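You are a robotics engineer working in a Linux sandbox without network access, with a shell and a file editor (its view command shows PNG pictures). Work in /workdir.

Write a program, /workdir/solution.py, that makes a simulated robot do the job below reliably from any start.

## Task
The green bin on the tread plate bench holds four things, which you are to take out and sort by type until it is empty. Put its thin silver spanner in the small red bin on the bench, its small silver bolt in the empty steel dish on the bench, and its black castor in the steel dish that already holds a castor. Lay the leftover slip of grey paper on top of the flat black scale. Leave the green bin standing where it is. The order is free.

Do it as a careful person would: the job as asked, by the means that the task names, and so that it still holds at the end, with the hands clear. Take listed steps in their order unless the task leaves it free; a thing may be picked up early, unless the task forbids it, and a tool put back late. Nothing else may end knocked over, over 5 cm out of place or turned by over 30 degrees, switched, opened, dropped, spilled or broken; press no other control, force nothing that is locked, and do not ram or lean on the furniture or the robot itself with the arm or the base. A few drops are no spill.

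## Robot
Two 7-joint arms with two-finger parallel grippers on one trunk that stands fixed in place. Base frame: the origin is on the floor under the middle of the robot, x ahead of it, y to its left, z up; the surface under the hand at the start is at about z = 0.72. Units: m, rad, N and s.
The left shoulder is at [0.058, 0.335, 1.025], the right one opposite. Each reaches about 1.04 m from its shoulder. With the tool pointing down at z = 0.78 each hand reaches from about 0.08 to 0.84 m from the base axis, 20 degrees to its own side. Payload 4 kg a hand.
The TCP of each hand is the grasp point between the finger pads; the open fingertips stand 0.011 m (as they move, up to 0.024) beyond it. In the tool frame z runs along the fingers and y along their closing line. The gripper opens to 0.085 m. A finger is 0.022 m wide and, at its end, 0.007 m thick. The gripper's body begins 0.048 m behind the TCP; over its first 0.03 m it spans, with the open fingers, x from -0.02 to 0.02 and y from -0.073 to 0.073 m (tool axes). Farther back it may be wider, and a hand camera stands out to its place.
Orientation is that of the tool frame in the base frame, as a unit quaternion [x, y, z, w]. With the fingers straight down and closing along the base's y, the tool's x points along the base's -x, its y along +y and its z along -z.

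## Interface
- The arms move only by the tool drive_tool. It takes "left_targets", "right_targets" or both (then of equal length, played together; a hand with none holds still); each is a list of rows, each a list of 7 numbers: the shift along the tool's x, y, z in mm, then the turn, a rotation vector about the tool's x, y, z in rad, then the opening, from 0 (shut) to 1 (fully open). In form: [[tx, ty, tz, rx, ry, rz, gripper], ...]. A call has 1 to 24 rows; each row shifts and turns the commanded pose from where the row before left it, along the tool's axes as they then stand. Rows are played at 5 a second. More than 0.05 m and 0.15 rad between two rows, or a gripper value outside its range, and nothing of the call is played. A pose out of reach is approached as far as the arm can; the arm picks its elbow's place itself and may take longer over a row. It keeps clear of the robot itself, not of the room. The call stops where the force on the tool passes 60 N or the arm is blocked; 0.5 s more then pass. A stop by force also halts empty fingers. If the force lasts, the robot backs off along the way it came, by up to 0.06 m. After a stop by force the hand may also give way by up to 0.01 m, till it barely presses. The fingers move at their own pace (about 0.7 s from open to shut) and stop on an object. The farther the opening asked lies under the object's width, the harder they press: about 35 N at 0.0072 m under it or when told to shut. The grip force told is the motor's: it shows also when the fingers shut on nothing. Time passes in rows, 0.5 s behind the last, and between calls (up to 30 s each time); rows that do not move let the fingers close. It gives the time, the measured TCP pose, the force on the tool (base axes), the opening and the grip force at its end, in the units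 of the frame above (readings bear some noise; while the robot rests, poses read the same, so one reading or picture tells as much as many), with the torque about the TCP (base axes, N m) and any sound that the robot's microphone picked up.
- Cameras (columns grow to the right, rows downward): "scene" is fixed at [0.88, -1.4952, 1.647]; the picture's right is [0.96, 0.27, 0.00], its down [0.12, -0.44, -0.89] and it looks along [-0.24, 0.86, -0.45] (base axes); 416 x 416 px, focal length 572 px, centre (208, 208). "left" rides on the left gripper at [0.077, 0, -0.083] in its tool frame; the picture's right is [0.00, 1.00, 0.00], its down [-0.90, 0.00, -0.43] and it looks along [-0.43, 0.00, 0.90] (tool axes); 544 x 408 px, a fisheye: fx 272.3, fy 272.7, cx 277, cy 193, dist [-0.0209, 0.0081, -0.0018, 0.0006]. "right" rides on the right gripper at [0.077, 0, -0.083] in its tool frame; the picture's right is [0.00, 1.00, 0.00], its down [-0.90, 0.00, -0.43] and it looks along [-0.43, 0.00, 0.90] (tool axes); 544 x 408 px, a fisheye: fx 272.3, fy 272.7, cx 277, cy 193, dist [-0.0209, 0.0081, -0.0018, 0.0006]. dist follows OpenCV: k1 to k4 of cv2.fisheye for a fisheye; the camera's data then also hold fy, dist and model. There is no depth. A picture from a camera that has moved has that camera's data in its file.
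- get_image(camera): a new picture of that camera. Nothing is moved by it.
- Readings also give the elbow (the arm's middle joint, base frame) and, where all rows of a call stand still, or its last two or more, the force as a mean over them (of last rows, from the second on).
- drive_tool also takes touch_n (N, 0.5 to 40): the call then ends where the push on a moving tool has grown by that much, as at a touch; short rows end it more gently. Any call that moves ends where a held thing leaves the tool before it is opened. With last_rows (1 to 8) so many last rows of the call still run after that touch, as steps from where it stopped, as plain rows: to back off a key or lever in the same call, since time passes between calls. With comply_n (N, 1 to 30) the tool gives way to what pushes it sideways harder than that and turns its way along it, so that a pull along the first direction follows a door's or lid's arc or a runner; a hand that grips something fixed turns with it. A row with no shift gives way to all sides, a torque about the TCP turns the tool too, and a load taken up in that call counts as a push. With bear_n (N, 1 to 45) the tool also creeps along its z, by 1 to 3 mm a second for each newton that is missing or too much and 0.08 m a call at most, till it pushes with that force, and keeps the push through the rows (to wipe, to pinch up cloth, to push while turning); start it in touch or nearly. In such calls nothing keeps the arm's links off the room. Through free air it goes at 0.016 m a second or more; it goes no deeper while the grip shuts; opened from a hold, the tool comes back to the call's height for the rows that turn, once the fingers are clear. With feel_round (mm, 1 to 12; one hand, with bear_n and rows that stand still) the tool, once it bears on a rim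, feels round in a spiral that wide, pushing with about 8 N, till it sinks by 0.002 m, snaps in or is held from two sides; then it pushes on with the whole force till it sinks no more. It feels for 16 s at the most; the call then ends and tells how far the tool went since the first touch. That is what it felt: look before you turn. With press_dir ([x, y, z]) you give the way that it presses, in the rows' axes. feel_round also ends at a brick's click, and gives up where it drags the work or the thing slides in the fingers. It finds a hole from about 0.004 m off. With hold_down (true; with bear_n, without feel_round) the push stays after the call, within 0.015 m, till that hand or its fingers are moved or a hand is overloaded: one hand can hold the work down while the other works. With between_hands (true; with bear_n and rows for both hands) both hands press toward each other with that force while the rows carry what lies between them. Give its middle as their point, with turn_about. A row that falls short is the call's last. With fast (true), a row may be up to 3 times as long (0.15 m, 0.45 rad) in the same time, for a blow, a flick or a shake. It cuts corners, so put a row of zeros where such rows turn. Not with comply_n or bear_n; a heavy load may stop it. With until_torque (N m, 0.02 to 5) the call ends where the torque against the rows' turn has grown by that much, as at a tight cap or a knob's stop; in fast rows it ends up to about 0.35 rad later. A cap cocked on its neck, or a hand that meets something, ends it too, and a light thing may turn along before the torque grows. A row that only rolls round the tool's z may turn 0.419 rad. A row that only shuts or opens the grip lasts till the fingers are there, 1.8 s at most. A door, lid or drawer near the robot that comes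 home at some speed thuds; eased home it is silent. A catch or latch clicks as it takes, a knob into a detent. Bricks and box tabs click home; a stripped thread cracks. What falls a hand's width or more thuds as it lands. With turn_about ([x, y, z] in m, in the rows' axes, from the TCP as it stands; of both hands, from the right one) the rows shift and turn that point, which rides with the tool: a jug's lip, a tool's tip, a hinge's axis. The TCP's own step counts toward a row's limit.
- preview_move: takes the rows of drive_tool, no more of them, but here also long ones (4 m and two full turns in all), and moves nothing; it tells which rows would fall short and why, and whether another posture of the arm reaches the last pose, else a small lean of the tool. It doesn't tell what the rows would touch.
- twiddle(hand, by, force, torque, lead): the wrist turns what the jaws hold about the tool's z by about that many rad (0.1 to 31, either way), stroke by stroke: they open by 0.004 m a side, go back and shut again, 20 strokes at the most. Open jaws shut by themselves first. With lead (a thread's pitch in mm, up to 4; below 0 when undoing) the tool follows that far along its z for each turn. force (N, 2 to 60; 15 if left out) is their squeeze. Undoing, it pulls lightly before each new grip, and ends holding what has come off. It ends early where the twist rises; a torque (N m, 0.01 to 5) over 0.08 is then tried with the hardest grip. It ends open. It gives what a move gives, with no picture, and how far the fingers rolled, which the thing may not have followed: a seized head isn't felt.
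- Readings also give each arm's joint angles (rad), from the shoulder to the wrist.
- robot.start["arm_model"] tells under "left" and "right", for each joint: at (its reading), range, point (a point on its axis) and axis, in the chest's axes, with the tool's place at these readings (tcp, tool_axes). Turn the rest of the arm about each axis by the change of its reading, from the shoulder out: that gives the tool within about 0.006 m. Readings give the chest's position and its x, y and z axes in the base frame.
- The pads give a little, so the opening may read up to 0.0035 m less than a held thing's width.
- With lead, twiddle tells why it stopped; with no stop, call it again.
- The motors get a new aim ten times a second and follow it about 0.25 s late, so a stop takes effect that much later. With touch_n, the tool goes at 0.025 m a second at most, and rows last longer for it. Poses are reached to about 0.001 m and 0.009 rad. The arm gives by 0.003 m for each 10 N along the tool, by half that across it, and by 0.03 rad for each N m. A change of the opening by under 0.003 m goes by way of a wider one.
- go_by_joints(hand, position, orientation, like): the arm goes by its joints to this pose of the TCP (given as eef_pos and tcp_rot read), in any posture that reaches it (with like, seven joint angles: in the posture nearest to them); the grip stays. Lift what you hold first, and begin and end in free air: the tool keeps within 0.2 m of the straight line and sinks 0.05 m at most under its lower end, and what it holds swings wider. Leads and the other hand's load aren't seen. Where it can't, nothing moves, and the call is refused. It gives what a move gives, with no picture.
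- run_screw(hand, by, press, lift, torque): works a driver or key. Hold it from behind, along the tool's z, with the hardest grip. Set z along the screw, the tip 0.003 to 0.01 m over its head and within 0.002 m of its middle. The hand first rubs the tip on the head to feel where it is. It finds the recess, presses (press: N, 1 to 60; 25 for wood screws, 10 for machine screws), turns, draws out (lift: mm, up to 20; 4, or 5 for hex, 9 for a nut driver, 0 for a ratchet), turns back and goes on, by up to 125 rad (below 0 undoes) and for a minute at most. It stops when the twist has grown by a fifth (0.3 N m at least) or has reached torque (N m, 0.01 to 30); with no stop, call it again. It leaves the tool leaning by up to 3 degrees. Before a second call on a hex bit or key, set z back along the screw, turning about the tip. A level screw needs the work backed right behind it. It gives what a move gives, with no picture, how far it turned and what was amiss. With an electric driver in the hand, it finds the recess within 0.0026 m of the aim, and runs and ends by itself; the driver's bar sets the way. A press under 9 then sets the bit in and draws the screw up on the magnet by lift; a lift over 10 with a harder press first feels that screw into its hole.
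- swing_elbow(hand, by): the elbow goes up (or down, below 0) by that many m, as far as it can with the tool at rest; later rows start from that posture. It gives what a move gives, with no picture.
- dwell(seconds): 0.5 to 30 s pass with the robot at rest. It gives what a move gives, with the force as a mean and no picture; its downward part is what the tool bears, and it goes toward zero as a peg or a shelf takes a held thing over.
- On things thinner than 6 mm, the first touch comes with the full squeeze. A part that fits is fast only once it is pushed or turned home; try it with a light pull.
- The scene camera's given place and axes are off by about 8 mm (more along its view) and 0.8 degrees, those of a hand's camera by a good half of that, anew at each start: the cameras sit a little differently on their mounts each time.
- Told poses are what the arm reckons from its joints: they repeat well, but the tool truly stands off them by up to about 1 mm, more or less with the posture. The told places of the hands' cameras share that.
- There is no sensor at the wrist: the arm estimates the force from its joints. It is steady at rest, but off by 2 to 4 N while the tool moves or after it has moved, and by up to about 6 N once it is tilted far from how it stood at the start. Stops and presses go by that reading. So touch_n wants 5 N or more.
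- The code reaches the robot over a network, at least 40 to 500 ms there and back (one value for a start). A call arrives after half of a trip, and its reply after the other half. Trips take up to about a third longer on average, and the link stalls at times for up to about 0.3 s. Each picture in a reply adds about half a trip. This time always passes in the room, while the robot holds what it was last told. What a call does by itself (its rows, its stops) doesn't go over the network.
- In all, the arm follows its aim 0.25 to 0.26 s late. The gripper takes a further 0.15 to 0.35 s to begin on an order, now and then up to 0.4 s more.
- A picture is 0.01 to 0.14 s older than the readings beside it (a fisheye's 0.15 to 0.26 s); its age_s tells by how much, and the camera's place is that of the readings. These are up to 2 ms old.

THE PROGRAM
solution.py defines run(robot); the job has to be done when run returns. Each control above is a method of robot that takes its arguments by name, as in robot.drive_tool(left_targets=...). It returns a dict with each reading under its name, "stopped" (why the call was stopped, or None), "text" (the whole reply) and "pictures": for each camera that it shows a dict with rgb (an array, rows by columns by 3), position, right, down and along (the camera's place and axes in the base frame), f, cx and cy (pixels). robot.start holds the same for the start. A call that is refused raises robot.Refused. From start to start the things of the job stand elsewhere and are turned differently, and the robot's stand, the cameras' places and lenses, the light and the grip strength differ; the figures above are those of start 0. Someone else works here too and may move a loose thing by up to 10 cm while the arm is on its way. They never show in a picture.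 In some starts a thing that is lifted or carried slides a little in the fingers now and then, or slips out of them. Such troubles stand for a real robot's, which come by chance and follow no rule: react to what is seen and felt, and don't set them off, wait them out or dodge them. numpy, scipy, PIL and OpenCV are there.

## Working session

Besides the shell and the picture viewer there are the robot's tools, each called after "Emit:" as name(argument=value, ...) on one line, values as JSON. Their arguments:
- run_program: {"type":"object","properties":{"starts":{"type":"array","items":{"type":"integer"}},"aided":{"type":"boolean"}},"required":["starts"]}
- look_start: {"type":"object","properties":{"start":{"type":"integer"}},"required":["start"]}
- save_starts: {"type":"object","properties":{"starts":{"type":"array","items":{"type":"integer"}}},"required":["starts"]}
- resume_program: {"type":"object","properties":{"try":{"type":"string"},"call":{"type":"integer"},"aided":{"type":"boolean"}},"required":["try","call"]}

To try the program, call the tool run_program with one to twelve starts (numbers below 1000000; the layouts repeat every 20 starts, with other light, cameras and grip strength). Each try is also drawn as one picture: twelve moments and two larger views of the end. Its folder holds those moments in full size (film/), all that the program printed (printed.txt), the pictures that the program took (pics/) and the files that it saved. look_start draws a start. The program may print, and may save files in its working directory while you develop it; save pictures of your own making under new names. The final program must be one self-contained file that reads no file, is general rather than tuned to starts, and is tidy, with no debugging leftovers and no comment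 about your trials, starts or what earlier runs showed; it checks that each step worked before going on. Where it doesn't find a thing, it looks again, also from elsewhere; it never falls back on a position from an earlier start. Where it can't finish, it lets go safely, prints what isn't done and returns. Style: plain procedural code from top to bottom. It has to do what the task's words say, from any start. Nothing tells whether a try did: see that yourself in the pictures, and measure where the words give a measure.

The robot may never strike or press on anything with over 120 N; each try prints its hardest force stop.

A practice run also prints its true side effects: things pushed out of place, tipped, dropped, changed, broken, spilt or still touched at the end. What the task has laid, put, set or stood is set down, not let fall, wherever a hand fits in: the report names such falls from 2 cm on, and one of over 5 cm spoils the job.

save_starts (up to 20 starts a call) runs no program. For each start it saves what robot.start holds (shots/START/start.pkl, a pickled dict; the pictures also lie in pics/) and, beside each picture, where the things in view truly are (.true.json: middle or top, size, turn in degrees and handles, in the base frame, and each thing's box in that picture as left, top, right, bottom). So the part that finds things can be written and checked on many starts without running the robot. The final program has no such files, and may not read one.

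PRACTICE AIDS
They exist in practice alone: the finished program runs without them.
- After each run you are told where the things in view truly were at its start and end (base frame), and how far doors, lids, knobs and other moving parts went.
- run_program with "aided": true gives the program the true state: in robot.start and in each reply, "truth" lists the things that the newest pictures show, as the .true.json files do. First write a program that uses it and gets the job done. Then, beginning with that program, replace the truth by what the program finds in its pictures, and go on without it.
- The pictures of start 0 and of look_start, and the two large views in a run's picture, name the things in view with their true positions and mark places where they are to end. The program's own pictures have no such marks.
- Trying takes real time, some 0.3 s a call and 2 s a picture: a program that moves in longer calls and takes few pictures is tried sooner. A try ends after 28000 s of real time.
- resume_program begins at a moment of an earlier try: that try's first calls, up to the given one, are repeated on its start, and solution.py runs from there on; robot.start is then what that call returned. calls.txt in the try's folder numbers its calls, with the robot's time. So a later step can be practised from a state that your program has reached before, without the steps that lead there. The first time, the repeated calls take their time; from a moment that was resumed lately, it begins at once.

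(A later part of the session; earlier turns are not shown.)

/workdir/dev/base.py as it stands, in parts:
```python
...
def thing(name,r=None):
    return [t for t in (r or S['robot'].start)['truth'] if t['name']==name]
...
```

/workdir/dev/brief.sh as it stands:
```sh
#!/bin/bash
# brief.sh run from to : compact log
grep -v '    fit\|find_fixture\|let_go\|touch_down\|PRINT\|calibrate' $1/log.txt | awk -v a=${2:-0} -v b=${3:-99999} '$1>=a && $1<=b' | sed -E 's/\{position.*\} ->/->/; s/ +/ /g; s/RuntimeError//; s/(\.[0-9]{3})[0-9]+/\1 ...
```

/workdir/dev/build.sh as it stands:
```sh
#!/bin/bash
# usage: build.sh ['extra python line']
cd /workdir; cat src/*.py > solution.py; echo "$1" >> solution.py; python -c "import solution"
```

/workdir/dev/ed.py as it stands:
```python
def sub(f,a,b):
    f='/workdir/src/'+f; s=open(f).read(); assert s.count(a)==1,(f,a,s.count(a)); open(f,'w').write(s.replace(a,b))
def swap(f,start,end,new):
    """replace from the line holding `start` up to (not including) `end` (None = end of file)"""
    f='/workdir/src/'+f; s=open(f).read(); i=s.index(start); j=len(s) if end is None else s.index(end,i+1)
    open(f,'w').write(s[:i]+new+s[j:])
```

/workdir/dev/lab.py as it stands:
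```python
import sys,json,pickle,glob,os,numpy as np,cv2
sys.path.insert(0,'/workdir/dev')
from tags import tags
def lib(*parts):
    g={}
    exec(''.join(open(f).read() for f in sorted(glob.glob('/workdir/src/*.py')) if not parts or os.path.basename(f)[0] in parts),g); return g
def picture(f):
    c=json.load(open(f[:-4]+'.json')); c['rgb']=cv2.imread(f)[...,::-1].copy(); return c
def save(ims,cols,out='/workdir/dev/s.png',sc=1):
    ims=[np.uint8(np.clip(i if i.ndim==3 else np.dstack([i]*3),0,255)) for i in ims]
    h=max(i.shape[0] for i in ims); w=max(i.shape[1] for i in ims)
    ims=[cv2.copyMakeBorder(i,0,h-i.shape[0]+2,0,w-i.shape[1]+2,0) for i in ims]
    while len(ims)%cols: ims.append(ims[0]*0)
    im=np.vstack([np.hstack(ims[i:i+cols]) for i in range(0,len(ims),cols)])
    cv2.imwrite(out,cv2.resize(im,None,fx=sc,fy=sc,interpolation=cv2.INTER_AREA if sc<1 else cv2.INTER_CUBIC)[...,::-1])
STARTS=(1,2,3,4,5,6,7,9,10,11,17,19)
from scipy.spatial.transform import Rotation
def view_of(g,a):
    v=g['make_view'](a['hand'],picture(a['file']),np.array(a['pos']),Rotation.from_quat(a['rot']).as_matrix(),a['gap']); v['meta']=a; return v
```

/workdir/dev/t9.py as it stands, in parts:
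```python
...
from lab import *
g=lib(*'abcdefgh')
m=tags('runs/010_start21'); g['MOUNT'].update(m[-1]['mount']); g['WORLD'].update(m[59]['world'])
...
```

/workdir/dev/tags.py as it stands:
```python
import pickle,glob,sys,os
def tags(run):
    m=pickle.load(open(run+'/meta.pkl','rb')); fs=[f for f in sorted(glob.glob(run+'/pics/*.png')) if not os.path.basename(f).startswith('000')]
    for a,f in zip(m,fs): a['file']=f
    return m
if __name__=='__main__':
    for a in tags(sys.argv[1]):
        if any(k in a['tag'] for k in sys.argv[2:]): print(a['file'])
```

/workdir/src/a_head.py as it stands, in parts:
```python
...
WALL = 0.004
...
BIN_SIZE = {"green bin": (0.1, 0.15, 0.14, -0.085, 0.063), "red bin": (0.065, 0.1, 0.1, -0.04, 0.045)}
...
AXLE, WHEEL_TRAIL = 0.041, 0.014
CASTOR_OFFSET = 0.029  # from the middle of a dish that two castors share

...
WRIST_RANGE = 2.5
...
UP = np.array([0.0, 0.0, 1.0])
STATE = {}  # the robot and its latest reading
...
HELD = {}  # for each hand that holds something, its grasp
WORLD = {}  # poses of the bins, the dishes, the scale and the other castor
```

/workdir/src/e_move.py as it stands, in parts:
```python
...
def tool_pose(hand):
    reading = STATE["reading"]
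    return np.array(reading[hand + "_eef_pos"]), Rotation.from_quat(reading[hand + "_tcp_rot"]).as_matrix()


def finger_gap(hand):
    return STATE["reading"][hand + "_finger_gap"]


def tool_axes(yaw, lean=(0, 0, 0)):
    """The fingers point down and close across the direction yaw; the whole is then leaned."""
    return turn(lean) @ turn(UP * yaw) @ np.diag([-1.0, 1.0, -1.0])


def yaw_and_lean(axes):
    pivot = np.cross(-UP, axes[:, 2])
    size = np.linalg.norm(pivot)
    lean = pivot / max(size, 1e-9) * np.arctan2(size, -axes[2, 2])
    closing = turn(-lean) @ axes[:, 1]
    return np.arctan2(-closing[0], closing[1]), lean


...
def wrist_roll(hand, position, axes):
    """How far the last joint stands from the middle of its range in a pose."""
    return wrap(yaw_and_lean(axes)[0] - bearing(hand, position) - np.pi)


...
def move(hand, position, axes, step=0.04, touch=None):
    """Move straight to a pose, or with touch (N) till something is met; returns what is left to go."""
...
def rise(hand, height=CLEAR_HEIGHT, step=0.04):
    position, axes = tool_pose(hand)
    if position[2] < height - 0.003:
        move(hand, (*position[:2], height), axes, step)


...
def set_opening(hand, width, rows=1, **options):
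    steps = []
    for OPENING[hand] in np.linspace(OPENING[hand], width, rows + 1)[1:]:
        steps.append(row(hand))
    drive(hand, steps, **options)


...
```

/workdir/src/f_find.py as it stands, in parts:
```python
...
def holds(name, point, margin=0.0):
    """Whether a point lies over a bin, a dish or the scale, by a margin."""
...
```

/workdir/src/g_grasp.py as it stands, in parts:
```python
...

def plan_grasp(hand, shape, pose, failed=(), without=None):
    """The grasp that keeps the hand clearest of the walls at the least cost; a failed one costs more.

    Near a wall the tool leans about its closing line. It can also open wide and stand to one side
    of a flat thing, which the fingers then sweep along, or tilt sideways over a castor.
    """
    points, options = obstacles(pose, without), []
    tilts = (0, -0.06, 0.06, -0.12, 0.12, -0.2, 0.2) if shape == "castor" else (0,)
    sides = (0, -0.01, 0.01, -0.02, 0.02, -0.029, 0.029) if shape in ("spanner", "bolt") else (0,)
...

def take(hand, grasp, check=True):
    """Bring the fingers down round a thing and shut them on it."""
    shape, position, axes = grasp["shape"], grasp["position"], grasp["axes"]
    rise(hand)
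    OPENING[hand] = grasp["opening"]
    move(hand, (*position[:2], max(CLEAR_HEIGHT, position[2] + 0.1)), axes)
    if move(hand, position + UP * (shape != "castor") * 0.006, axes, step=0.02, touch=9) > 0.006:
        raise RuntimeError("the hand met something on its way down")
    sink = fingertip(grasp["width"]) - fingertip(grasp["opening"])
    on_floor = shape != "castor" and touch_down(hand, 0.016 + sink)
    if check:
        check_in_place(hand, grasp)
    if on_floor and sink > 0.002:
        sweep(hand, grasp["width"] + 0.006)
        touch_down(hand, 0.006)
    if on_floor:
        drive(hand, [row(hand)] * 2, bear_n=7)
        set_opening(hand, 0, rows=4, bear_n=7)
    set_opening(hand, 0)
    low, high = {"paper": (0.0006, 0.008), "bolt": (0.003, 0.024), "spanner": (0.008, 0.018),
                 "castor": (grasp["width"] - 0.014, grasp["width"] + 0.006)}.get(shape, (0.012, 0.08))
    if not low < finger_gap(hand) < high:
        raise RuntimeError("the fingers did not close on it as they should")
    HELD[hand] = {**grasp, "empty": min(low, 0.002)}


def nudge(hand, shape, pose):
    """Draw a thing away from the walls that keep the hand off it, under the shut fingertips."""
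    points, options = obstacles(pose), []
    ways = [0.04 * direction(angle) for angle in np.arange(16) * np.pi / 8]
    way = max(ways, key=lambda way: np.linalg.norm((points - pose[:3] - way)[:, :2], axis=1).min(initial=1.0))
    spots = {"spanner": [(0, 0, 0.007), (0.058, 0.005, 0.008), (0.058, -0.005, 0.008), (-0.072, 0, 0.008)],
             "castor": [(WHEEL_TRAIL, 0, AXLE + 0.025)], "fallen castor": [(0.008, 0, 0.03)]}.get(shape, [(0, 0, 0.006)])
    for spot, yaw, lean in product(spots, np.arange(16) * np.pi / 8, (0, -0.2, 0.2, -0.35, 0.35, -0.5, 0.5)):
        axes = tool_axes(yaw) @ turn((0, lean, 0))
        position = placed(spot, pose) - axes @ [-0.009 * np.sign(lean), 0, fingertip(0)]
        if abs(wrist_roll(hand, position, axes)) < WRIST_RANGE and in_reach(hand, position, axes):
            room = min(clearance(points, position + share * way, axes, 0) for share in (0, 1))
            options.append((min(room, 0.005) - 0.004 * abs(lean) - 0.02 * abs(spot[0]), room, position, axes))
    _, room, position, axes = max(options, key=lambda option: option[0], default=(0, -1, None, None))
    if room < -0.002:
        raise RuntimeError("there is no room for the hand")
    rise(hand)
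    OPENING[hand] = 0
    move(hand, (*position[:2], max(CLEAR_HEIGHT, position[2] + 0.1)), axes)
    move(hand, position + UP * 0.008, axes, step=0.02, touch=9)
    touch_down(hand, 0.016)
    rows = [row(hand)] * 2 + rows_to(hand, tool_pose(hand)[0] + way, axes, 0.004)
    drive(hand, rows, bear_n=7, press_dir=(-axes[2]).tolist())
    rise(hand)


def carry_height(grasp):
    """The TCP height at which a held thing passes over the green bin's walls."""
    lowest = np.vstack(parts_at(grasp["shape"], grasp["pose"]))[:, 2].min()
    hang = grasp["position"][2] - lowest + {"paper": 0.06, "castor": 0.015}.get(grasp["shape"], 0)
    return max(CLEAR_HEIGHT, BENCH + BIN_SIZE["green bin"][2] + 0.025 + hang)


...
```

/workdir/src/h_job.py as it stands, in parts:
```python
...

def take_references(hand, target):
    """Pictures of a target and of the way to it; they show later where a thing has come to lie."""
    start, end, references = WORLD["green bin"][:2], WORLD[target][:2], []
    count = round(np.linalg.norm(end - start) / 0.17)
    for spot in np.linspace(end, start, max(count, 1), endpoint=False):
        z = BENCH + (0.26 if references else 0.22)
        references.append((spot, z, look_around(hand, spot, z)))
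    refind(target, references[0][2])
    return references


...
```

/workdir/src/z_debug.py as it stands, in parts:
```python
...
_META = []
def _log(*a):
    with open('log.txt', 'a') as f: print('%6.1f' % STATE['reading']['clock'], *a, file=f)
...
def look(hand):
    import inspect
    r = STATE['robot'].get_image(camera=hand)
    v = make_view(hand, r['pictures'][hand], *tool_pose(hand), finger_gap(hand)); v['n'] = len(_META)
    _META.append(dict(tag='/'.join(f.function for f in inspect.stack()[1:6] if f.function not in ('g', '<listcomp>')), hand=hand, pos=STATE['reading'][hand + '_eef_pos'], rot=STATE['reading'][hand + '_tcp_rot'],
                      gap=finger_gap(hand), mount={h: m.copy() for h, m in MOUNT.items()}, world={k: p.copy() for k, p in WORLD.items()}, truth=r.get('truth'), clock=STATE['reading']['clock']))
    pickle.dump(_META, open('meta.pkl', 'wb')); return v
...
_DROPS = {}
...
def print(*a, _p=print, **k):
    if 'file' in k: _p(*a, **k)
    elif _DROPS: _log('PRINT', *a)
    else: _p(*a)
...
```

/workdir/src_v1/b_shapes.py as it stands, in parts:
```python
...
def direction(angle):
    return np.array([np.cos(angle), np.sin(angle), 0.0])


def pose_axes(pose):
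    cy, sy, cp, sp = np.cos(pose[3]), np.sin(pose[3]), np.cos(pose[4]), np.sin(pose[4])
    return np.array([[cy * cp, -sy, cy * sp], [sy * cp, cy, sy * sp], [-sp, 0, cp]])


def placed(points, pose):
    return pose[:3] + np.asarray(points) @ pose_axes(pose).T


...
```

```bash
cd /workdir; dev/brief.sh runs/011_start45 190 | grep -v 'locate\|deliver RAISED .*test\|EVENT .*thud' | sed 's/RAISED (.the fingers did not close on it as they should.)/NOCLOSE/; s/find_thing [a-z]* -> //; s/plan_grasp/pg/' | cut -c1-135
```

```text
 198.9 take -> None tcp [0.482 0.036 0.777 ] gap 0.030
 206.3 DROPPED castor tcp [0.640 0.171 0.948] gap 0.044
 276.1 (castor, [0.646 0.132 0.72 0.323 0. 0.272]) TRUE [0.647, 0.132, 0.744] yaw 28.0 tilt 69
 276.1 pg castor {[0.663 0.137 0.770] o0.054 side=0 [-161. -3. 9.]}
 291.4 take -> None tcp [0.662 0.137 0.771] gap 0.035
 304.0 DROPPED castor tcp [0.704 0.240 0.951] gap 0.050
 375.1 (castor, [0.682 0.218 0.72 2.415 0. 0.084 ]) TRUE [0.648, 0.216, 0.745] yaw -85.0 tilt 103
 375.1 pg castor {[0.675 0.224 0.770] o0.054 side=0 [138. 6. 7.]}
 390.6 take RAISED ('the hand met something on its way down') tcp [0.676 0.223 0.789] gap 0.054
 461.3 (castor, [0.682 0.218 0.72 2.438 0. 0.054]) TRUE [0.648, 0.216, 0.745] yaw -85.0 tilt 102
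 461.3 pg castor {[0.671 0.227 0.770] o0.054 side=0 [140. 0. -0.]}
 475.2 take RAISED ('the hand met something on its way down') tcp [0.671 0.228 0.789] gap 0.054
 544.1 (castor, [0.682 0.218 0.72 2.431 0. 0.033 ]) TRUE [0.648, 0.216, 0.745] yaw -84.0 tilt 102
 544.1 pg castor {[0.674 0.225 0.770] o0.054 side=0 [139. 6. 7.]}
 559.4 take RAISED ('the hand met something on its way down') tcp [0.675 0.224 0.789] gap 0.054
 628.2 (castor, [ 0.664 0.202 0.72 6.317 0. -0.885]) TRUE [0.647, 0.216, 0.745] yaw -84.0 tilt 102
 628.2 pg castor {[0.678 0.202 0.770] o0.054 side=0 [-178. 0. -0.]}
 642.7 take NOCLOSE tcp [0.679 0.201 0.773] gap 0.016
 712.5 None TRUE [0.645, 0.203, 0.745] yaw -74.0 tilt 102
 783.7 None TRUE [0.645, 0.203, 0.745] yaw -74.0 tilt 102
 852.7 None TRUE [0.645, 0.203, 0.745] yaw -74.0 tilt 102
 926.1 (castor, [0.688 0.207 0.72 8.422 0. 1.008]) TRUE [0.645, 0.203, 0.745] yaw -74.0 tilt 102
 926.1 pg castor {[0.683 0.215 0.770] o0.054 side=0 [123. 8. 5.]}
 941.1 take RAISED ('the hand met something on its way down') tcp [0.684 0.215 0.783] gap 0.054
1007.4 None TRUE [0.64, 0.2, 0.745] yaw -69.0 tilt 100
1082.1 None TRUE [0.64, 0.2, 0.745] yaw -69.0 tilt 100
1154.4 None TRUE [0.64, 0.2, 0.745] yaw -69.0 tilt 100
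1228.0 None TRUE [0.64, 0.2, 0.745] yaw -69.0 tilt 100
1234.1 sort_out castor -> False 
1281.7 (paper, [0.506 0.139 0.724 0.896]) TRUE [0.506, 0.14, 0.724] yaw None tilt None
1281.7 pg paper {[0.487 0.115 0.748] o0.018 side=0 [141. 0. -0.]}
1300.8 take -> None tcp [0.488 0.114 0.749 ] gap 0.001
1307.9 DROPPED paper tcp [0.502 0.275 0.968] gap 0.016
1322.4 (paper, [0.540 0.320 0.72 1.995]) TRUE [0.543, 0.316, 0.729] yaw None tilt None
1322.4 pg paper {[0.528 0.348 0.744] o0.018 side=0 [-156. 0. -0.]}
1343.5 take -> None tcp [0.53 0.347 0.745] gap 0.001
1350.7 DROPPED paper tcp [0.493 0.158 0.965] gap 0.016
1364.4 (paper, [0.496 0.044 0.724 0.280]) TRUE [0.487, 0.042, 0.729] yaw None tilt None
1364.4 pg paper {[0.521 0.068 0.748] o0.018 side=0 [106. 0. -0.]}
1387.4 take -> None tcp [0.521 0.067 0.749] gap 0.001
1407.8 deliver paper -> None tcp [0.507 0.478 0.920] gap 0.033
1463.5 (paper, [0.456 0.447 0.750 0.121]) TRUE [0.466, 0.457, 0.743] yaw None tilt None
1463.5 sort_out paper -> True 
1521.3 (spanner, [0.552 0.027 0.724 4.688]) TRUE [0.553, 0.025, 0.728] yaw -91.0 tilt 1
1521.3 pg spanner {[0.523 0.024 0.749 ] o0.085 side=-0.029 [-91. 0. -0.]}
1544.4 take -> None tcp [0.523 0.025 0.749] gap 0.013
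1552.1 DROPPED spanner tcp [ 0.457 -0.417 0.919] gap 0.028
1565.8 (spanner, [ 0.451 -0.387 0.782 2.729 -0.692 0. ]) TRUE [0.458, -0.39, 0.783] yaw 156.0 tilt 42
1565.8 pg spanner {[ 0.468 -0.362 0.811] o0.085 side=-0.029 [156. 12. 27.]}
1588.7 take NOCLOSE tcp [ 0.470 -0.363 0.787] gap 0.004
1665.5 (spanner, [ 0.501 -0.063 0.805 3.121 -0.047 0. ]) TRUE [0.49, -0.383, 0.736] yaw 154.0 tilt 90
1665.5 pg spanner {[ 0.498 -0.063 0.830] o0.033 side=0 [179. 0. 3.]}
1679.2 take RAISED ('it is no longer where it was seen') tcp [ 0.497 -0.062 0.818] gap 0.032
1756.9 None TRUE [0.49, -0.383, 0.736] yaw 154.0 tilt 90
1838.2 (spanner, [ 0.519 -0.051 0.816 6.220 0.053 0. ]) TRUE [0.49, -0.383, 0.736] yaw 154.0 tilt 90
1838.2 pg spanner {[ 0.524 -0.051 0.841 ] o0.033 side=0 [176. 0. 3.]}
1851.5 take RAISED ('it is no longer where it was seen') tcp [ 0.525 -0.051 0.829] gap 0.032
1930.0 None TRUE [0.49, -0.383, 0.736] yaw 154.0 tilt 90
2010.5 (spanner, [ 0.520 -0.058 0.809 6.166 0.094 0. ]) TRUE [0.49, -0.383, 0.736] yaw 154.0 tilt 90
2010.5 pg spanner {[ 0.526 -0.058 0.834] o0.033 side=0 [173. 1. 5.]}
2023.9 take RAISED ('it is no longer where it was seen') tcp [ 0.526 -0.060 0.823] gap 0.032
2099.1 None TRUE [0.49, -0.383, 0.736] yaw 154.0 tilt 90
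2180.9 (spanner, [ 0.531 -0.069 0.799 2.790 -0.312 0. ]) TRUE [0.49, -0.383, 0.736] yaw 154.0 tilt 90
2180.9 pg spanner {[ 0.534 -0.071 0.824] o0.033 side=0 [160. 6. 17.]}
2195.3 take RAISED ('it is no longer where it was seen') tcp [ 0.533 -0.071 0.812] gap 0.033
2273.9 None TRUE [0.49, -0.383, 0.736] yaw 154.0 tilt 90
2358.2 (spanner, [ 0.566 -0.078 0.791 6.303 -0.042 0. ]) TRUE [0.49, -0.383, 0.736] yaw 154.0 tilt 90
2358.2 pg spanner {[ 0.569 -0.078 0.816] o0.033 side=0 [-179. 0. -2.]}
2371.7 take RAISED ('it is no longer where it was seen') tcp [ 0.569 -0.078 0.806] gap 0.033
2449.9 None TRUE [0.49, -0.383, 0.736] yaw 154.0 tilt 90
2532.6 (spanner, [ 0.580 -0.087 0.783 5.997 0.243 0. ]) TRUE [0.49, -0.383, 0.736] yaw 154.0 tilt 90
2532.6 pg spanner {[ 0.621 -0.078 0.800] o0.073 side=-0.02 [164. 4. 13.]}
2549.6 take NOCLOSE tcp [ 0.622 -0.078 0.781] gap 0.000
2629.9 (spanner, [ 0.563 -0.327 0.72 3.137]) TRUE [0.49, -0.383, 0.736] yaw 154.0 tilt 90
2629.9 pg spanner {[ 0.575 -0.317 0.745 ] o0.053 side=-0.01 [180. 0. -0.]}
2654.6 take NOCLOSE tcp [ 0.575 -0.316 0.745] gap 0.000
2659.3 sort_out spanner -> False 
2685.3 (bolt, [ 0.484 -0.025 0.724 1.638]) TRUE [0.484, -0.025, 0.728] yaw -90.0 tilt 8
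2685.3 pg bolt {[ 0.494 -0.024 0.749 ] o0.05 side=0.01 [-86. 0. -0.]}
2706.7 take -> None tcp [ 0.496 -0.024 0.749] gap 0.011
2711.7 DROPPED bolt tcp [ 0.505 -0.111 0.918] gap 0.026
2741.9 (bolt, [0.488 0.014 0.724 2.074]) TRUE [0.487, 0.015, 0.728] yaw -66.0 tilt 60
2741.9 pg bolt {[0.488 0.014 0.749 ] o0.03 side=0 [-61. 0. -0.]}
2757.9 take -> None tcp [0.489 0.015 0.749] gap 0.011
2763.8 DROPPED bolt tcp [ 0.512 -0.168 0.919] gap 0.026
2808.1 (bolt, [ 0.494 -0.125 0.734 1.467]) TRUE [0.492, -0.127, 0.738] yaw -92.0 tilt 172
2808.1 sort_out bolt -> True 
```

```bash
cd /workdir; grep -v '    fit\|find_fixture' runs/011_start43/log.txt | awk '$1>=1169 && $1<=1215' | cut -c1-200; python - <<'EOF'
import sys; sys.path.insert(0,'dev')
from lab import *
for s,ts in ((43,(316.8,1169.9,1301.9)),(45,(276.1,375.1,1665.5))):
    m=tags(f'runs/011_start{s}')
    for t in ts:
        print(s,t,[(i,np.round(a['pos'][:2],2).tolist()) for i,a in enumerate(m) if t-95<a['clock']<=t+0.2 and (i==0 or np.linalg.norm(np.subtract(a['pos'],m[i-1]['pos']))>0.01)])
EOF
```

```text
1169.9 locate spanner <135,136,137> -> (0.1436, spanner, [ 0.4957 -0.0081  0.7494  5.1794  0.9627  0.    ]) 
1169.9 find_thing right spanner -> (spanner, [ 0.4942 -0.1212  0.7585  2.7984 -0.236   0.    ]) TRUE [0.497, -0.124, 0.758] yaw 160.0 tilt 16
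1169.9 plan_grasp spanner {position=[ 0.5204 -0.0998  0.78  ] opening=0.085 side=-0.029 width=0.015 yaw/lean=[160.   5.  13.]}
1186.4 touch_down right 0.02997 -> False tcp [ 0.5216 -0.0998  0.7558] gap 0.0847
1192.4 take right {position=[ 0.5204 -0.0998  0.78  ] opening=0.085 side=-0.029 width=0.015 yaw/lean=[160.   5.  13.]} -> None tcp [ 0.5236 -0.1007  0.763 ] gap 0.0152
1195.1 PRINT spanner: the hand did not get where it was sent
1213.8 let_go right 0.006 -> None tcp [ 0.5211 -0.0971  0.9203] gap 0.0160
43 316.8 [(27, [0.48, 0.04]), (28, [0.75, 0.32]), (31, [0.63, 0.2]), (34, [0.5, 0.07]), (37, [0.5, 0.07])]
43 1169.9 [(123, [0.5, -0.1]), (126, [0.51, 0.07]), (129, [0.49, -0.26]), (132, [0.48, -0.43]), (135, [0.5, 0.07])]
43 1301.9 [(138, [0.5, -0.1]), (141, [0.49, -0.26]), (144, [0.51, 0.07]), (147, [0.49, -0.43]), (150, [0.55, 0.05])]
45 276.1 [(27, [0.48, 0.04]), (28, [0.63, 0.19]), (31, [0.51, 0.07]), (34, [0.75, 0.32]), (37, [0.51, 0.07])]
45 375.1 [(40, [0.63, 0.2]), (43, [0.75, 0.32]), (46, [0.5, 0.07]), (49, [0.5, 0.07])]
45 1665.5 [(233, [0.51, -0.25]), (236, [0.51, -0.09]), (239, [0.5, 0.07]), (242, [0.5, 0.07])]
```

```bash
cd /workdir; cat > dev/t8.py <<'EOF'
import sys; sys.path.insert(0,'/workdir/dev')
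from lab import *
g=lib(*'abcdefgh'); ims=[]
args=sys.argv[1:]
for spec in args:
    run,ids=spec.split(':'); m=tags('runs/'+run); 
    for after in map(int,ids.split(',')):
        g['MOUNT'].update(m[after]['mount']); g['WORLD'].update(m[after]['world'])
        before=[i for i,a in enumerate(m[:after]) if 'take_references' in a['tag'] and a['hand']==m[after]['hand'] and np.linalg.norm(np.subtract(a['pos'],m[after]['pos']))<0.005 and abs(np.dot(a['rot'],m[after]['rot']))>0.999][-1]
        b,a=view_of(g,m[before]),view_of(g,m[after]); c=np.s_[20:270,120:430]
        ims+=[a['rgb'][c],g['novelty'](b,a)[c]*255]
save(ims,6,sc=0.85)
EOF
python dev/t8.py 011_start43:28,29,30 011_start45:28,29,30 011_start45:40,41,42 011_start43:123,124,125 011_start43:138,139,140 011_start45:233,234,235
```

```text
numpy/_core/fromnumeric.py:3860: RuntimeWarning: Mean of empty slice.
  return _methods._mean(a, axis=axis, dtype=dtype,
numpy/_core/_methods.py:136: RuntimeWarning: invalid value encountered in divide
  ret = um.true_divide(
/workdir/dev/lab.py:10: RuntimeWarning: invalid value encountered in cast
  ims=[np.uint8(np.clip(i if i.ndim==3 else np.dstack([i]*3),0,255)) for i in ims]
```

View /workdir/dev/s.png

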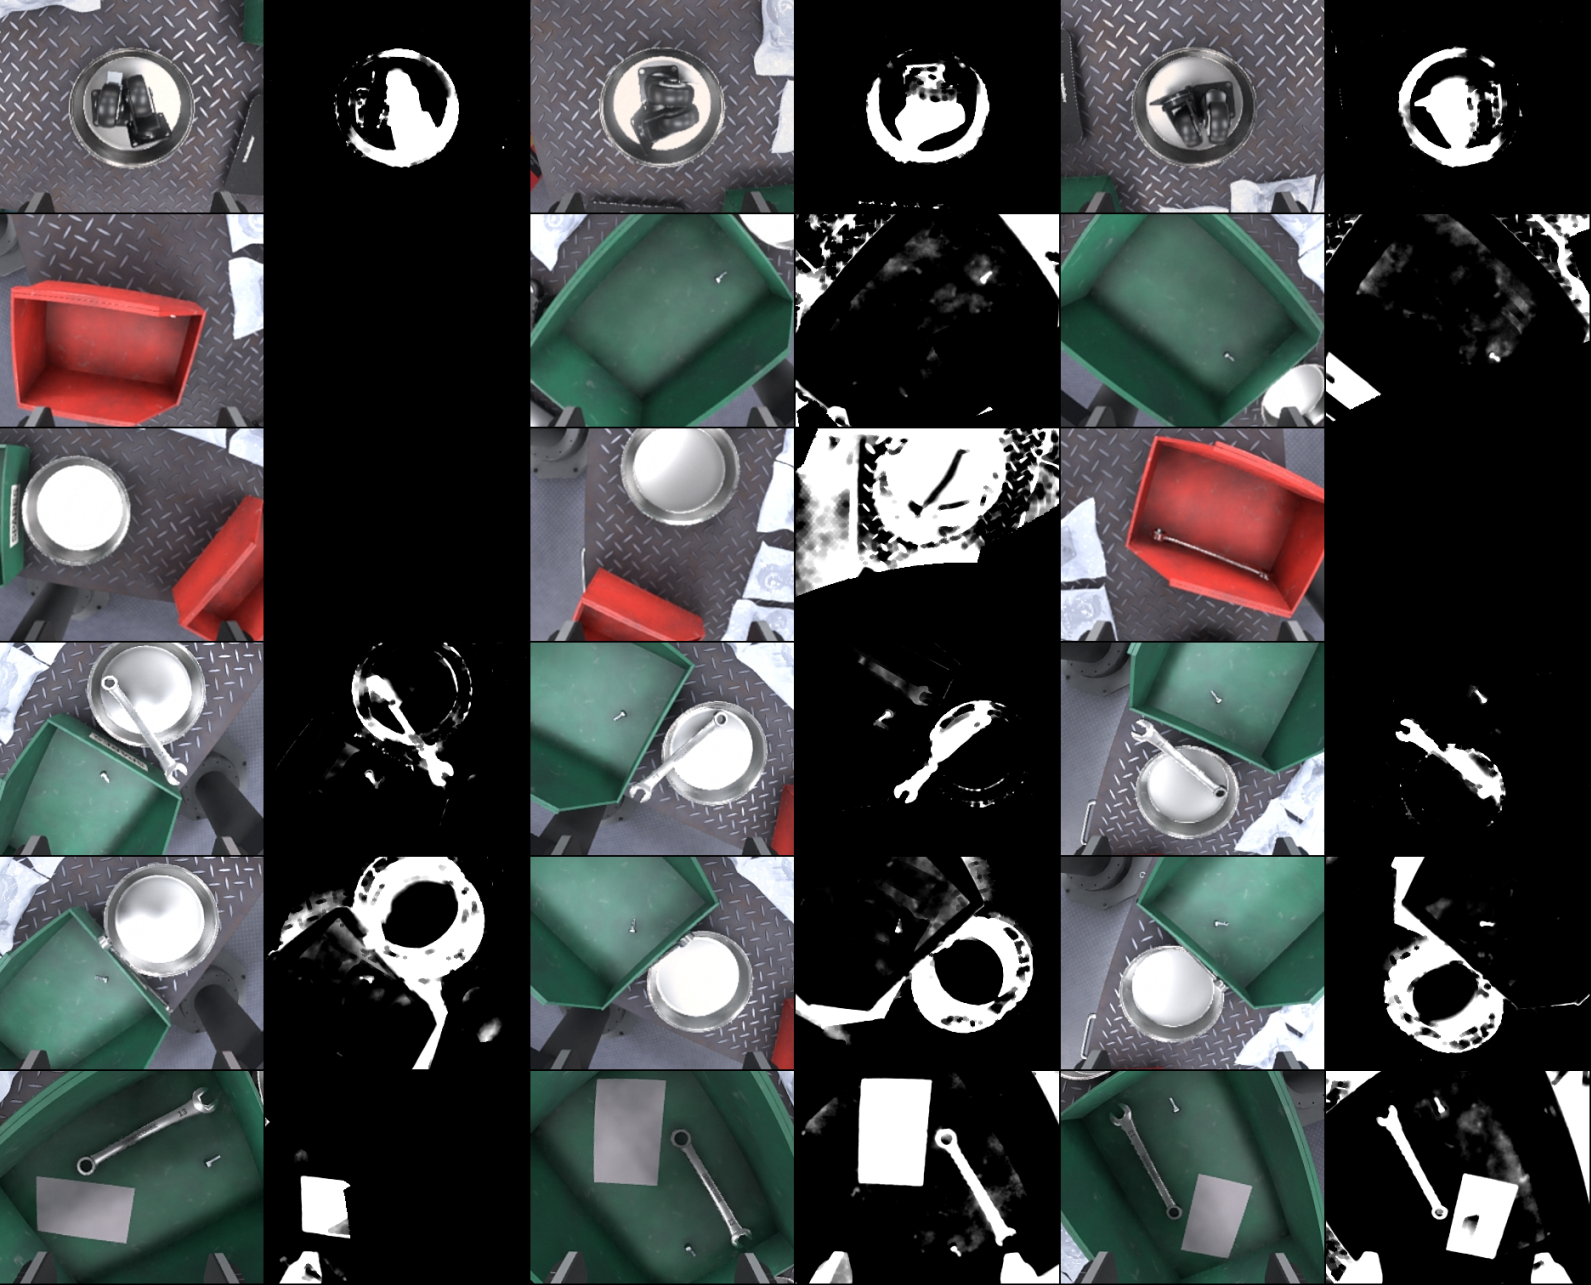

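```bash
cd /workdir; sed -i "s#sorted(glob.glob(run+'/pics/\*.png'))#sorted(glob.glob(run+'/pics/*.png'),key=lambda f:int(os.path.basename(f).split('_')[0]))#" dev/tags.py; python dev/t8.py 011_start45:28,29,30 011_start45:40,41,42; sed -n '/^ *[0-9]* 118[0-9]\.\|^ *[0-9]* 119[0-9]\./p' runs/011_start43/calls.txt | cut -c1-160
```

```text
422 1183.8 s drive_tool
423 1186.4 s drive_tool
424 1192.4 s drive_tool
425 1195.1 s drive_tool
426 1196.5 s drive_tool
427 1197.8 s drive_tool
428 1199.3 s drive_tool
```

View /workdir/dev/s.png

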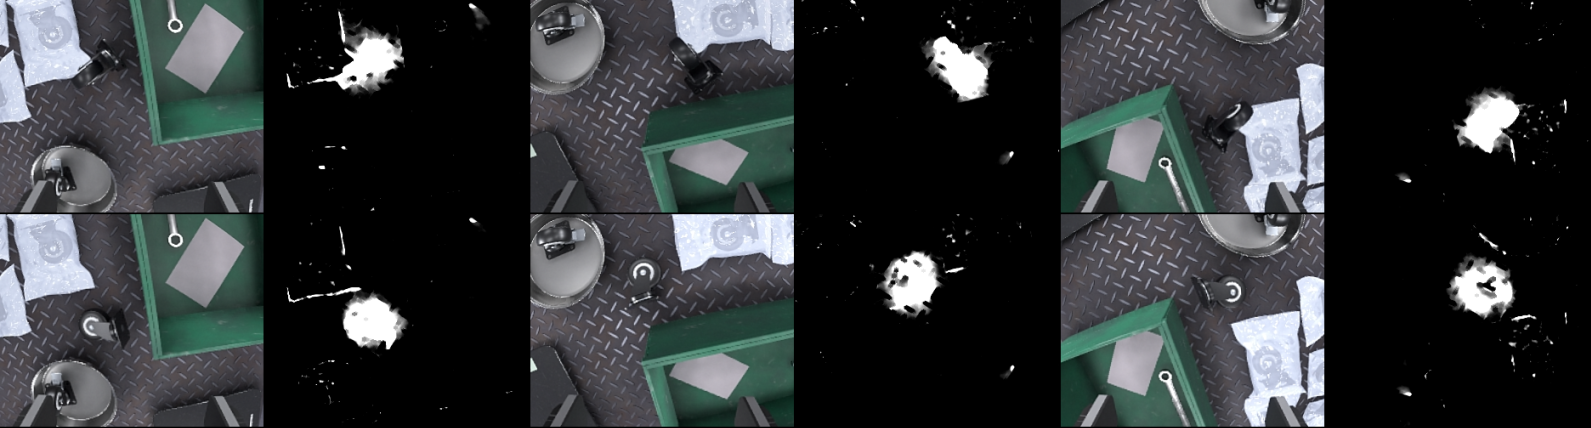

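```bash
cd /workdir
python - <<'EOF'
import sys; sys.path.insert(0,'dev')
from ed import *
sub('g_grasp.py','def nudge(','''def holding_pose(grasp, pose):
    """The TCP's position and axes that bring a held thing to a pose."""
    axes = pose_axes(pose) @ grasp["turn"].T
    return pose[:3] - axes @ grasp["shift"], axes


def deepen(hand, grasp):
    """Prop the spanner on the green bin's low front and take it again, farther up the pads.

    Off the floor, the fingertips get only a few millimetres of it.
    """
    box, (_, long, _, _, front) = WORLD["green bin"], BIN_SIZE["green bin"]
    options = []
    for end in (1, -1):
        pose = np.array([*placed((0, WALL - long, front), box), box[3] - end * np.pi / 2, -end * 0.42, 0])
        pose[:3] = placed((-end * 0.053, 0, -0.003), pose)
        position, axes = holding_pose(grasp, pose)
        swing = wrist_roll(hand, position, axes) - wrist_roll(hand, *tool_pose(hand))
        options.append((abs(swing) + 9 * (abs(wrist_roll(hand, position, axes)) > WRIST_RANGE), pose, position, axes))
    _, pose, position, axes = min(options, key=lambda option: option[0])
    rise(hand, position[2] + 0.012, step=0.02)
    move(hand, position + UP * 0.012 + 0.055 * direction(box[3] + np.pi / 2), axes, step=0.02)
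    move(hand, position + UP * 0.012, axes, step=0.02)
    move(hand, position - UP * 0.002, axes, step=0.004, touch=5)
    del HELD[hand]
    set_opening(hand, finger_gap(hand) + 0.006)
    move(hand, tool_pose(hand)[0] + DEEPER * axes[:, 2], axes, step=0.006)
    grasp.update(pose=pose, position=position + DEEPER * axes[:, 2], axes=axes,
                 shift=grasp["shift"] - DEEPER * grasp["turn"][:, 2] * -1)
    shut(hand, grasp)


def nudge(''')
swap('g_grasp.py','''    set_opening(hand, 0)
    low, high''','def holding_pose','''    shut(hand, grasp)
    if on_floor and shape == "spanner" and holds("green bin", grasp["pose"]):
        deepen(hand, grasp)


''')
sub('g_grasp.py','def take(','''def shut(hand, grasp):
    """Shut the fingers and see by their gap that they have the thing."""
    set_opening(hand, 0)
    low, high = {"paper": (0.0006, 0.003), "bolt": (0.0045, 0.024), "spanner": (0.0105, 0.018),
                 "castor": (grasp["width"] - 0.014, grasp["width"] + 0.006)}.get(grasp["shape"], (0.012, 0.08))
    if not low < finger_gap(hand) < high:
        raise RuntimeError("the fingers did not close on it as they should")
    HELD[hand] = {**grasp, "empty": min(low, 0.002)}


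def take(''')
sub('g_grasp.py','shift=grasp["shift"] - DEEPER * grasp["turn"][:, 2] * -1)','shift=grasp["shift"] - (0, 0, DEEPER))')
sub('a_head.py','CASTOR_OFFSET =','DEEPER = 0.012  # how far the spanner is taken in beyond the fingertips\nCASTOR_OFFSET =')
EOF
cat > dev/e9.py <<'EOF'
# grip-quality test: after each pick, carry to and fro over the green bin and log where the thing sits in the fingers
_deliver2 = deliver
_DROPS['x'] = 0
def _rel(hand, name):
    look(hand)
    key = {'castor': 'bare castor', 'paper': 'paper scrap', 'spanner': 'spanner', 'bolt': 'castor bolt'}[name]
    for t in _META[-1]['truth'] or []:
        if t['name'] == key: return 'dz %.3f tilt %s' % (t['centre'][2] - tool_pose(hand)[0][2], t.get('tilt'))
    return '?'
def deliver(hand, name, grasp):
    if not STATE.get('done ' + name):
        STATE['done ' + name] = 1
        h = carry_height(grasp); rise(hand, h, step=0.02); axes = tool_axes(yaw_and_lean(tool_pose(hand)[1])[0])
        for k in range(8):
            for dy in (0.07, -0.07, 0.07, -0.07):
                move(hand, (WORLD['green bin'][0], WORLD['green bin'][1] + dy, h + dy / 4 + 0.02), axes, step=0.03)
            _log('HOLD', name, k, _rel(hand, name))
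    _deliver2(hand, name, grasp)
EOF
dev/build.sh "$(cat dev/e9.py)"
```

```text
(no output)
```

Emit:
run_program(starts=[43,21], aided=true)

```text
start 43: the program ran to its end; ended at 984 s after 400 calls; force stops 0; side effects: none; picture: runs/012_start43/film.png
truly, at the start (base frame, m): bare castor middle [0.476, 0.051, 0.726], turned -89.0 degrees; steel parts dish middle [0.75, 0.32, 0.741], turned -90.0 degrees; spanner middle [0.55, 0.025, 0.728], turned -90.0 degrees; small red spares bin middle [0.486, -0.425, 0.77], turned 123.0 degrees; castor bolt middle [0.485, -0.026, 0.728], turned -90.0 degrees; steel parts dish middle [0.52, -0.17, 0.741], turned -90.0 degrees; paper scrap middle [0.505, 0.14, 0.724], its own corners [[0.513, 0.21, 0.724], [0.439, 0.116, 0.724], [0.498, 0.069, 0.724], [0.572, 0.164, 0.724]], 100% lying open; kitchen scale middle [0.484, 0.379, 0.729], turned -95.0 degrees; kitchen scale tare button middle [0.393, 0.332, 0.739], slid to -0.0 (shut 0.0, open 0.002); bare castor wheel middle [0.476, 0.037, 0.765], turned to -0.5 degrees (shut 0.0, open 360.0); large green spares bin middle [0.505, 0.07, 0.79], turned 0.0 degrees; bare castor fork middle [0.476, 0.046, 0.746], turned to -1.3 degrees (shut 0.0, open 360.0); far brake castor wheel middle [0.747, 0.306, 0.775], turned to 0.1 degrees (shut 0.0, open 360.0); far brake castor fork middle [0.749, 0.315, 0.756], turned to -12.6 degrees (shut 0.0, open 360.0); far brake castor pedal middle [0.743, 0.286, 0.746], turned to -0.0 degrees (shut 0.0, open 24.0); bagged castor middle [0.71, -0.045, 0.745], turned -5.0 degrees
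truly, at the end (base frame, m): bare castor middle [0.72, 0.318, 0.736], turned 93.0 degrees; steel parts dish middle [0.75, 0.32, 0.741], turned -90.0 degrees; spanner middle [0.482, -0.428, 0.728], turned -147.0 degrees; small red spares bin middle [0.486, -0.425, 0.77], turned 123.0 degrees; castor bolt middle [0.517, -0.17, 0.738], turned -86.0 degrees; steel parts dish middle [0.52, -0.17, 0.741], turned -90.0 degrees; paper scrap middle [0.485, 0.376, 0.741], its own corners [[0.427, 0.341, 0.739], [0.534, 0.336, 0.738], [0.538, 0.411, 0.739], [0.43, 0.416, 0.738]], 95% lying open; kitchen scale middle [0.484, 0.379, 0.729], turned -95.0 degrees; kitchen scale tare button middle [0.393, 0.332, 0.739], slid to -0.0 (shut 0.0, open 0.002); bagged castor middle [0.7, -0.422, 0.745], turned 90.0 degrees; bare castor wheel middle [0.714, 0.331, 0.775], turned to -0.3 degrees (shut 0.0, open 360.0); full polythene bag middle [0.713, -0.418, 0.74]; castor fork middle [0.719, -0.417, 0.74], turned to -1.5 degrees (shut 0.0, open 360.0); bare castor fork middle [0.718, 0.323, 0.756], turned to 23.9 degrees (shut 0.0, open 360.0); castor wheel middle [0.696, -0.317, 0.736], turned to -0.4 degrees (shut 0.0, open 360.0); castor fork middle [0.714, -0.308, 0.74], turned to -2.6 degrees (shut 0.0, open 360.0)
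truly, parts that move: kitchen scale tare button slides from 0 (shut) to 2 (open) mm: -0 at the start, -0 to -0 on the way, -0 at the end; bare castor wheel turns from 0 (shut) to 360 (open) degrees: -0.5 at the start, -5.4 to 10.7 on the way, -0.3 at the end; bare castor fork turns from 0 (shut) to 360 (open) degrees: -1.3 at the start, -5.6 to 25 on the way, 23.9 at the end; far brake castor wheel turns from 0 (shut) to 360 (open) degrees: 0.1 at the start, 0.1 to 0.2 on the way, 0.2 at the end; far brake castor fork turns from 0 (shut) to 360 (open) degrees: -12.6 at the start, -12.9 to -12.4 on the way, -12.9 at the end; far brake castor pedal turns from 0 (shut) to 24 (open) degrees: -0 at the start, -0 to -0 on the way, -0 at the end; castor fork turns from 0 (shut) to 360 (open) degrees: -1.2 at the start, -2.6 to -1.2 on the way, -1.2 at the end; castor fork turns from 0 (shut) to 360 (open) degrees: -1.5 at the start, -1.5 to -1.5 on the way, -1.5 at the end

start 21: the program ran to its end; ended at 1849 s after 849 calls; force stops 0; side effects: none; picture: runs/012_start21/film.png
truly, at the start (base frame, m): bare castor middle [0.526, 0.051, 0.726], turned -89.0 degrees; steel parts dish middle [0.8, 0.32, 0.741], turned -90.0 degrees; spanner middle [0.6, 0.025, 0.728], turned -90.0 degrees; small red spares bin middle [0.581, -0.409, 0.77], turned -31.0 degrees; castor bolt middle [0.535, -0.026, 0.728], turned -90.0 degrees; steel parts dish middle [0.584, -0.187, 0.741], turned -78.0 degrees; paper scrap middle [0.555, 0.14, 0.724], its own corners [[0.563, 0.21, 0.724], [0.489, 0.116, 0.724], [0.548, 0.069, 0.724], [0.622, 0.164, 0.724]], 100% lying open; kitchen scale middle [0.551, 0.43, 0.729], turned -161.0 degrees; bare castor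 wheel middle [0.526, 0.037, 0.765], turned to -0.5 degrees (shut 0.0, open 360.0); bare castor fork middle [0.526, 0.046, 0.746], turned to -1.3 degrees (shut 0.0, open 360.0); large green spares bin middle [0.555, 0.07, 0.79], turned 0.0 degrees; kitchen scale tare button middle [0.471, 0.493, 0.739], slid to -0.0 (shut 0.0, open 0.002); far brake castor wheel middle [0.797, 0.306, 0.775], turned to 0.1 degrees (shut 0.0, open 360.0)
truly, at the end (base frame, m): bare castor middle [0.77, 0.328, 0.736], turned -102.0 degrees; steel parts dish middle [0.8, 0.32, 0.741], turned -90.0 degrees; spanner middle [0.548, 0.127, 0.736], turned -82.0 degrees; small red spares bin middle [0.581, -0.409, 0.77], turned -31.0 degrees; castor bolt middle [0.586, -0.187, 0.738], turned -95.0 degrees; steel parts dish middle [0.584, -0.187, 0.741], turned -78.0 degrees; paper scrap middle [0.545, 0.442, 0.742], its own corners [[0.492, 0.484, 0.738], [0.526, 0.382, 0.738], [0.597, 0.406, 0.738], [0.563, 0.508, 0.738]], 96% lying open; kitchen scale middle [0.551, 0.43, 0.729], turned -161.0 degrees; kitchen scale tare button middle [0.471, 0.493, 0.739], slid to -0.0 (shut 0.0, open 0.002); bagged castor middle [0.75, -0.422, 0.745], turned 90.0 degrees
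truly, parts that move: bare castor wheel turns from 0 (shut) to 360 (open) degrees: -0.5 at the start, -24.1 to 8.1 on the way, -24 at the end; bare castor fork turns from 0 (shut) to 360 (open) degrees: -1.3 at the start, -3.9 to 2 on the way, 2 at the end; kitchen scale tare button slides from 0 (shut) to 2 (open) mm: -0 at the start, -0 to -0 on the way, -0 at the end; far brake castor wheel turns from 0 (shut) to 360 (open) degrees: 0.1 at the start, -1.3 to 0.2 on the way, -1.3 at the end; far brake castor fork turns from 0 (shut) to 360 (open) degrees: -12.6 at the start, -12.6 to -9.4 on the way, -9.4 at the end; far brake castor pedal turns from 0 (shut) to 24 (open) degrees: -0 at the start, -0 to -0 on the way, -0 at the end; castor wheel turns from 0 (shut) to 360 (open) degrees: -0.4 at the start, -0.4 to -0 on the way, -0.1 at the end; castor fork turns from 0 (shut) to 360 (open) degrees: -2.6 at the start, -2.6 to -2.6 on the way, -2.6 at the end
```

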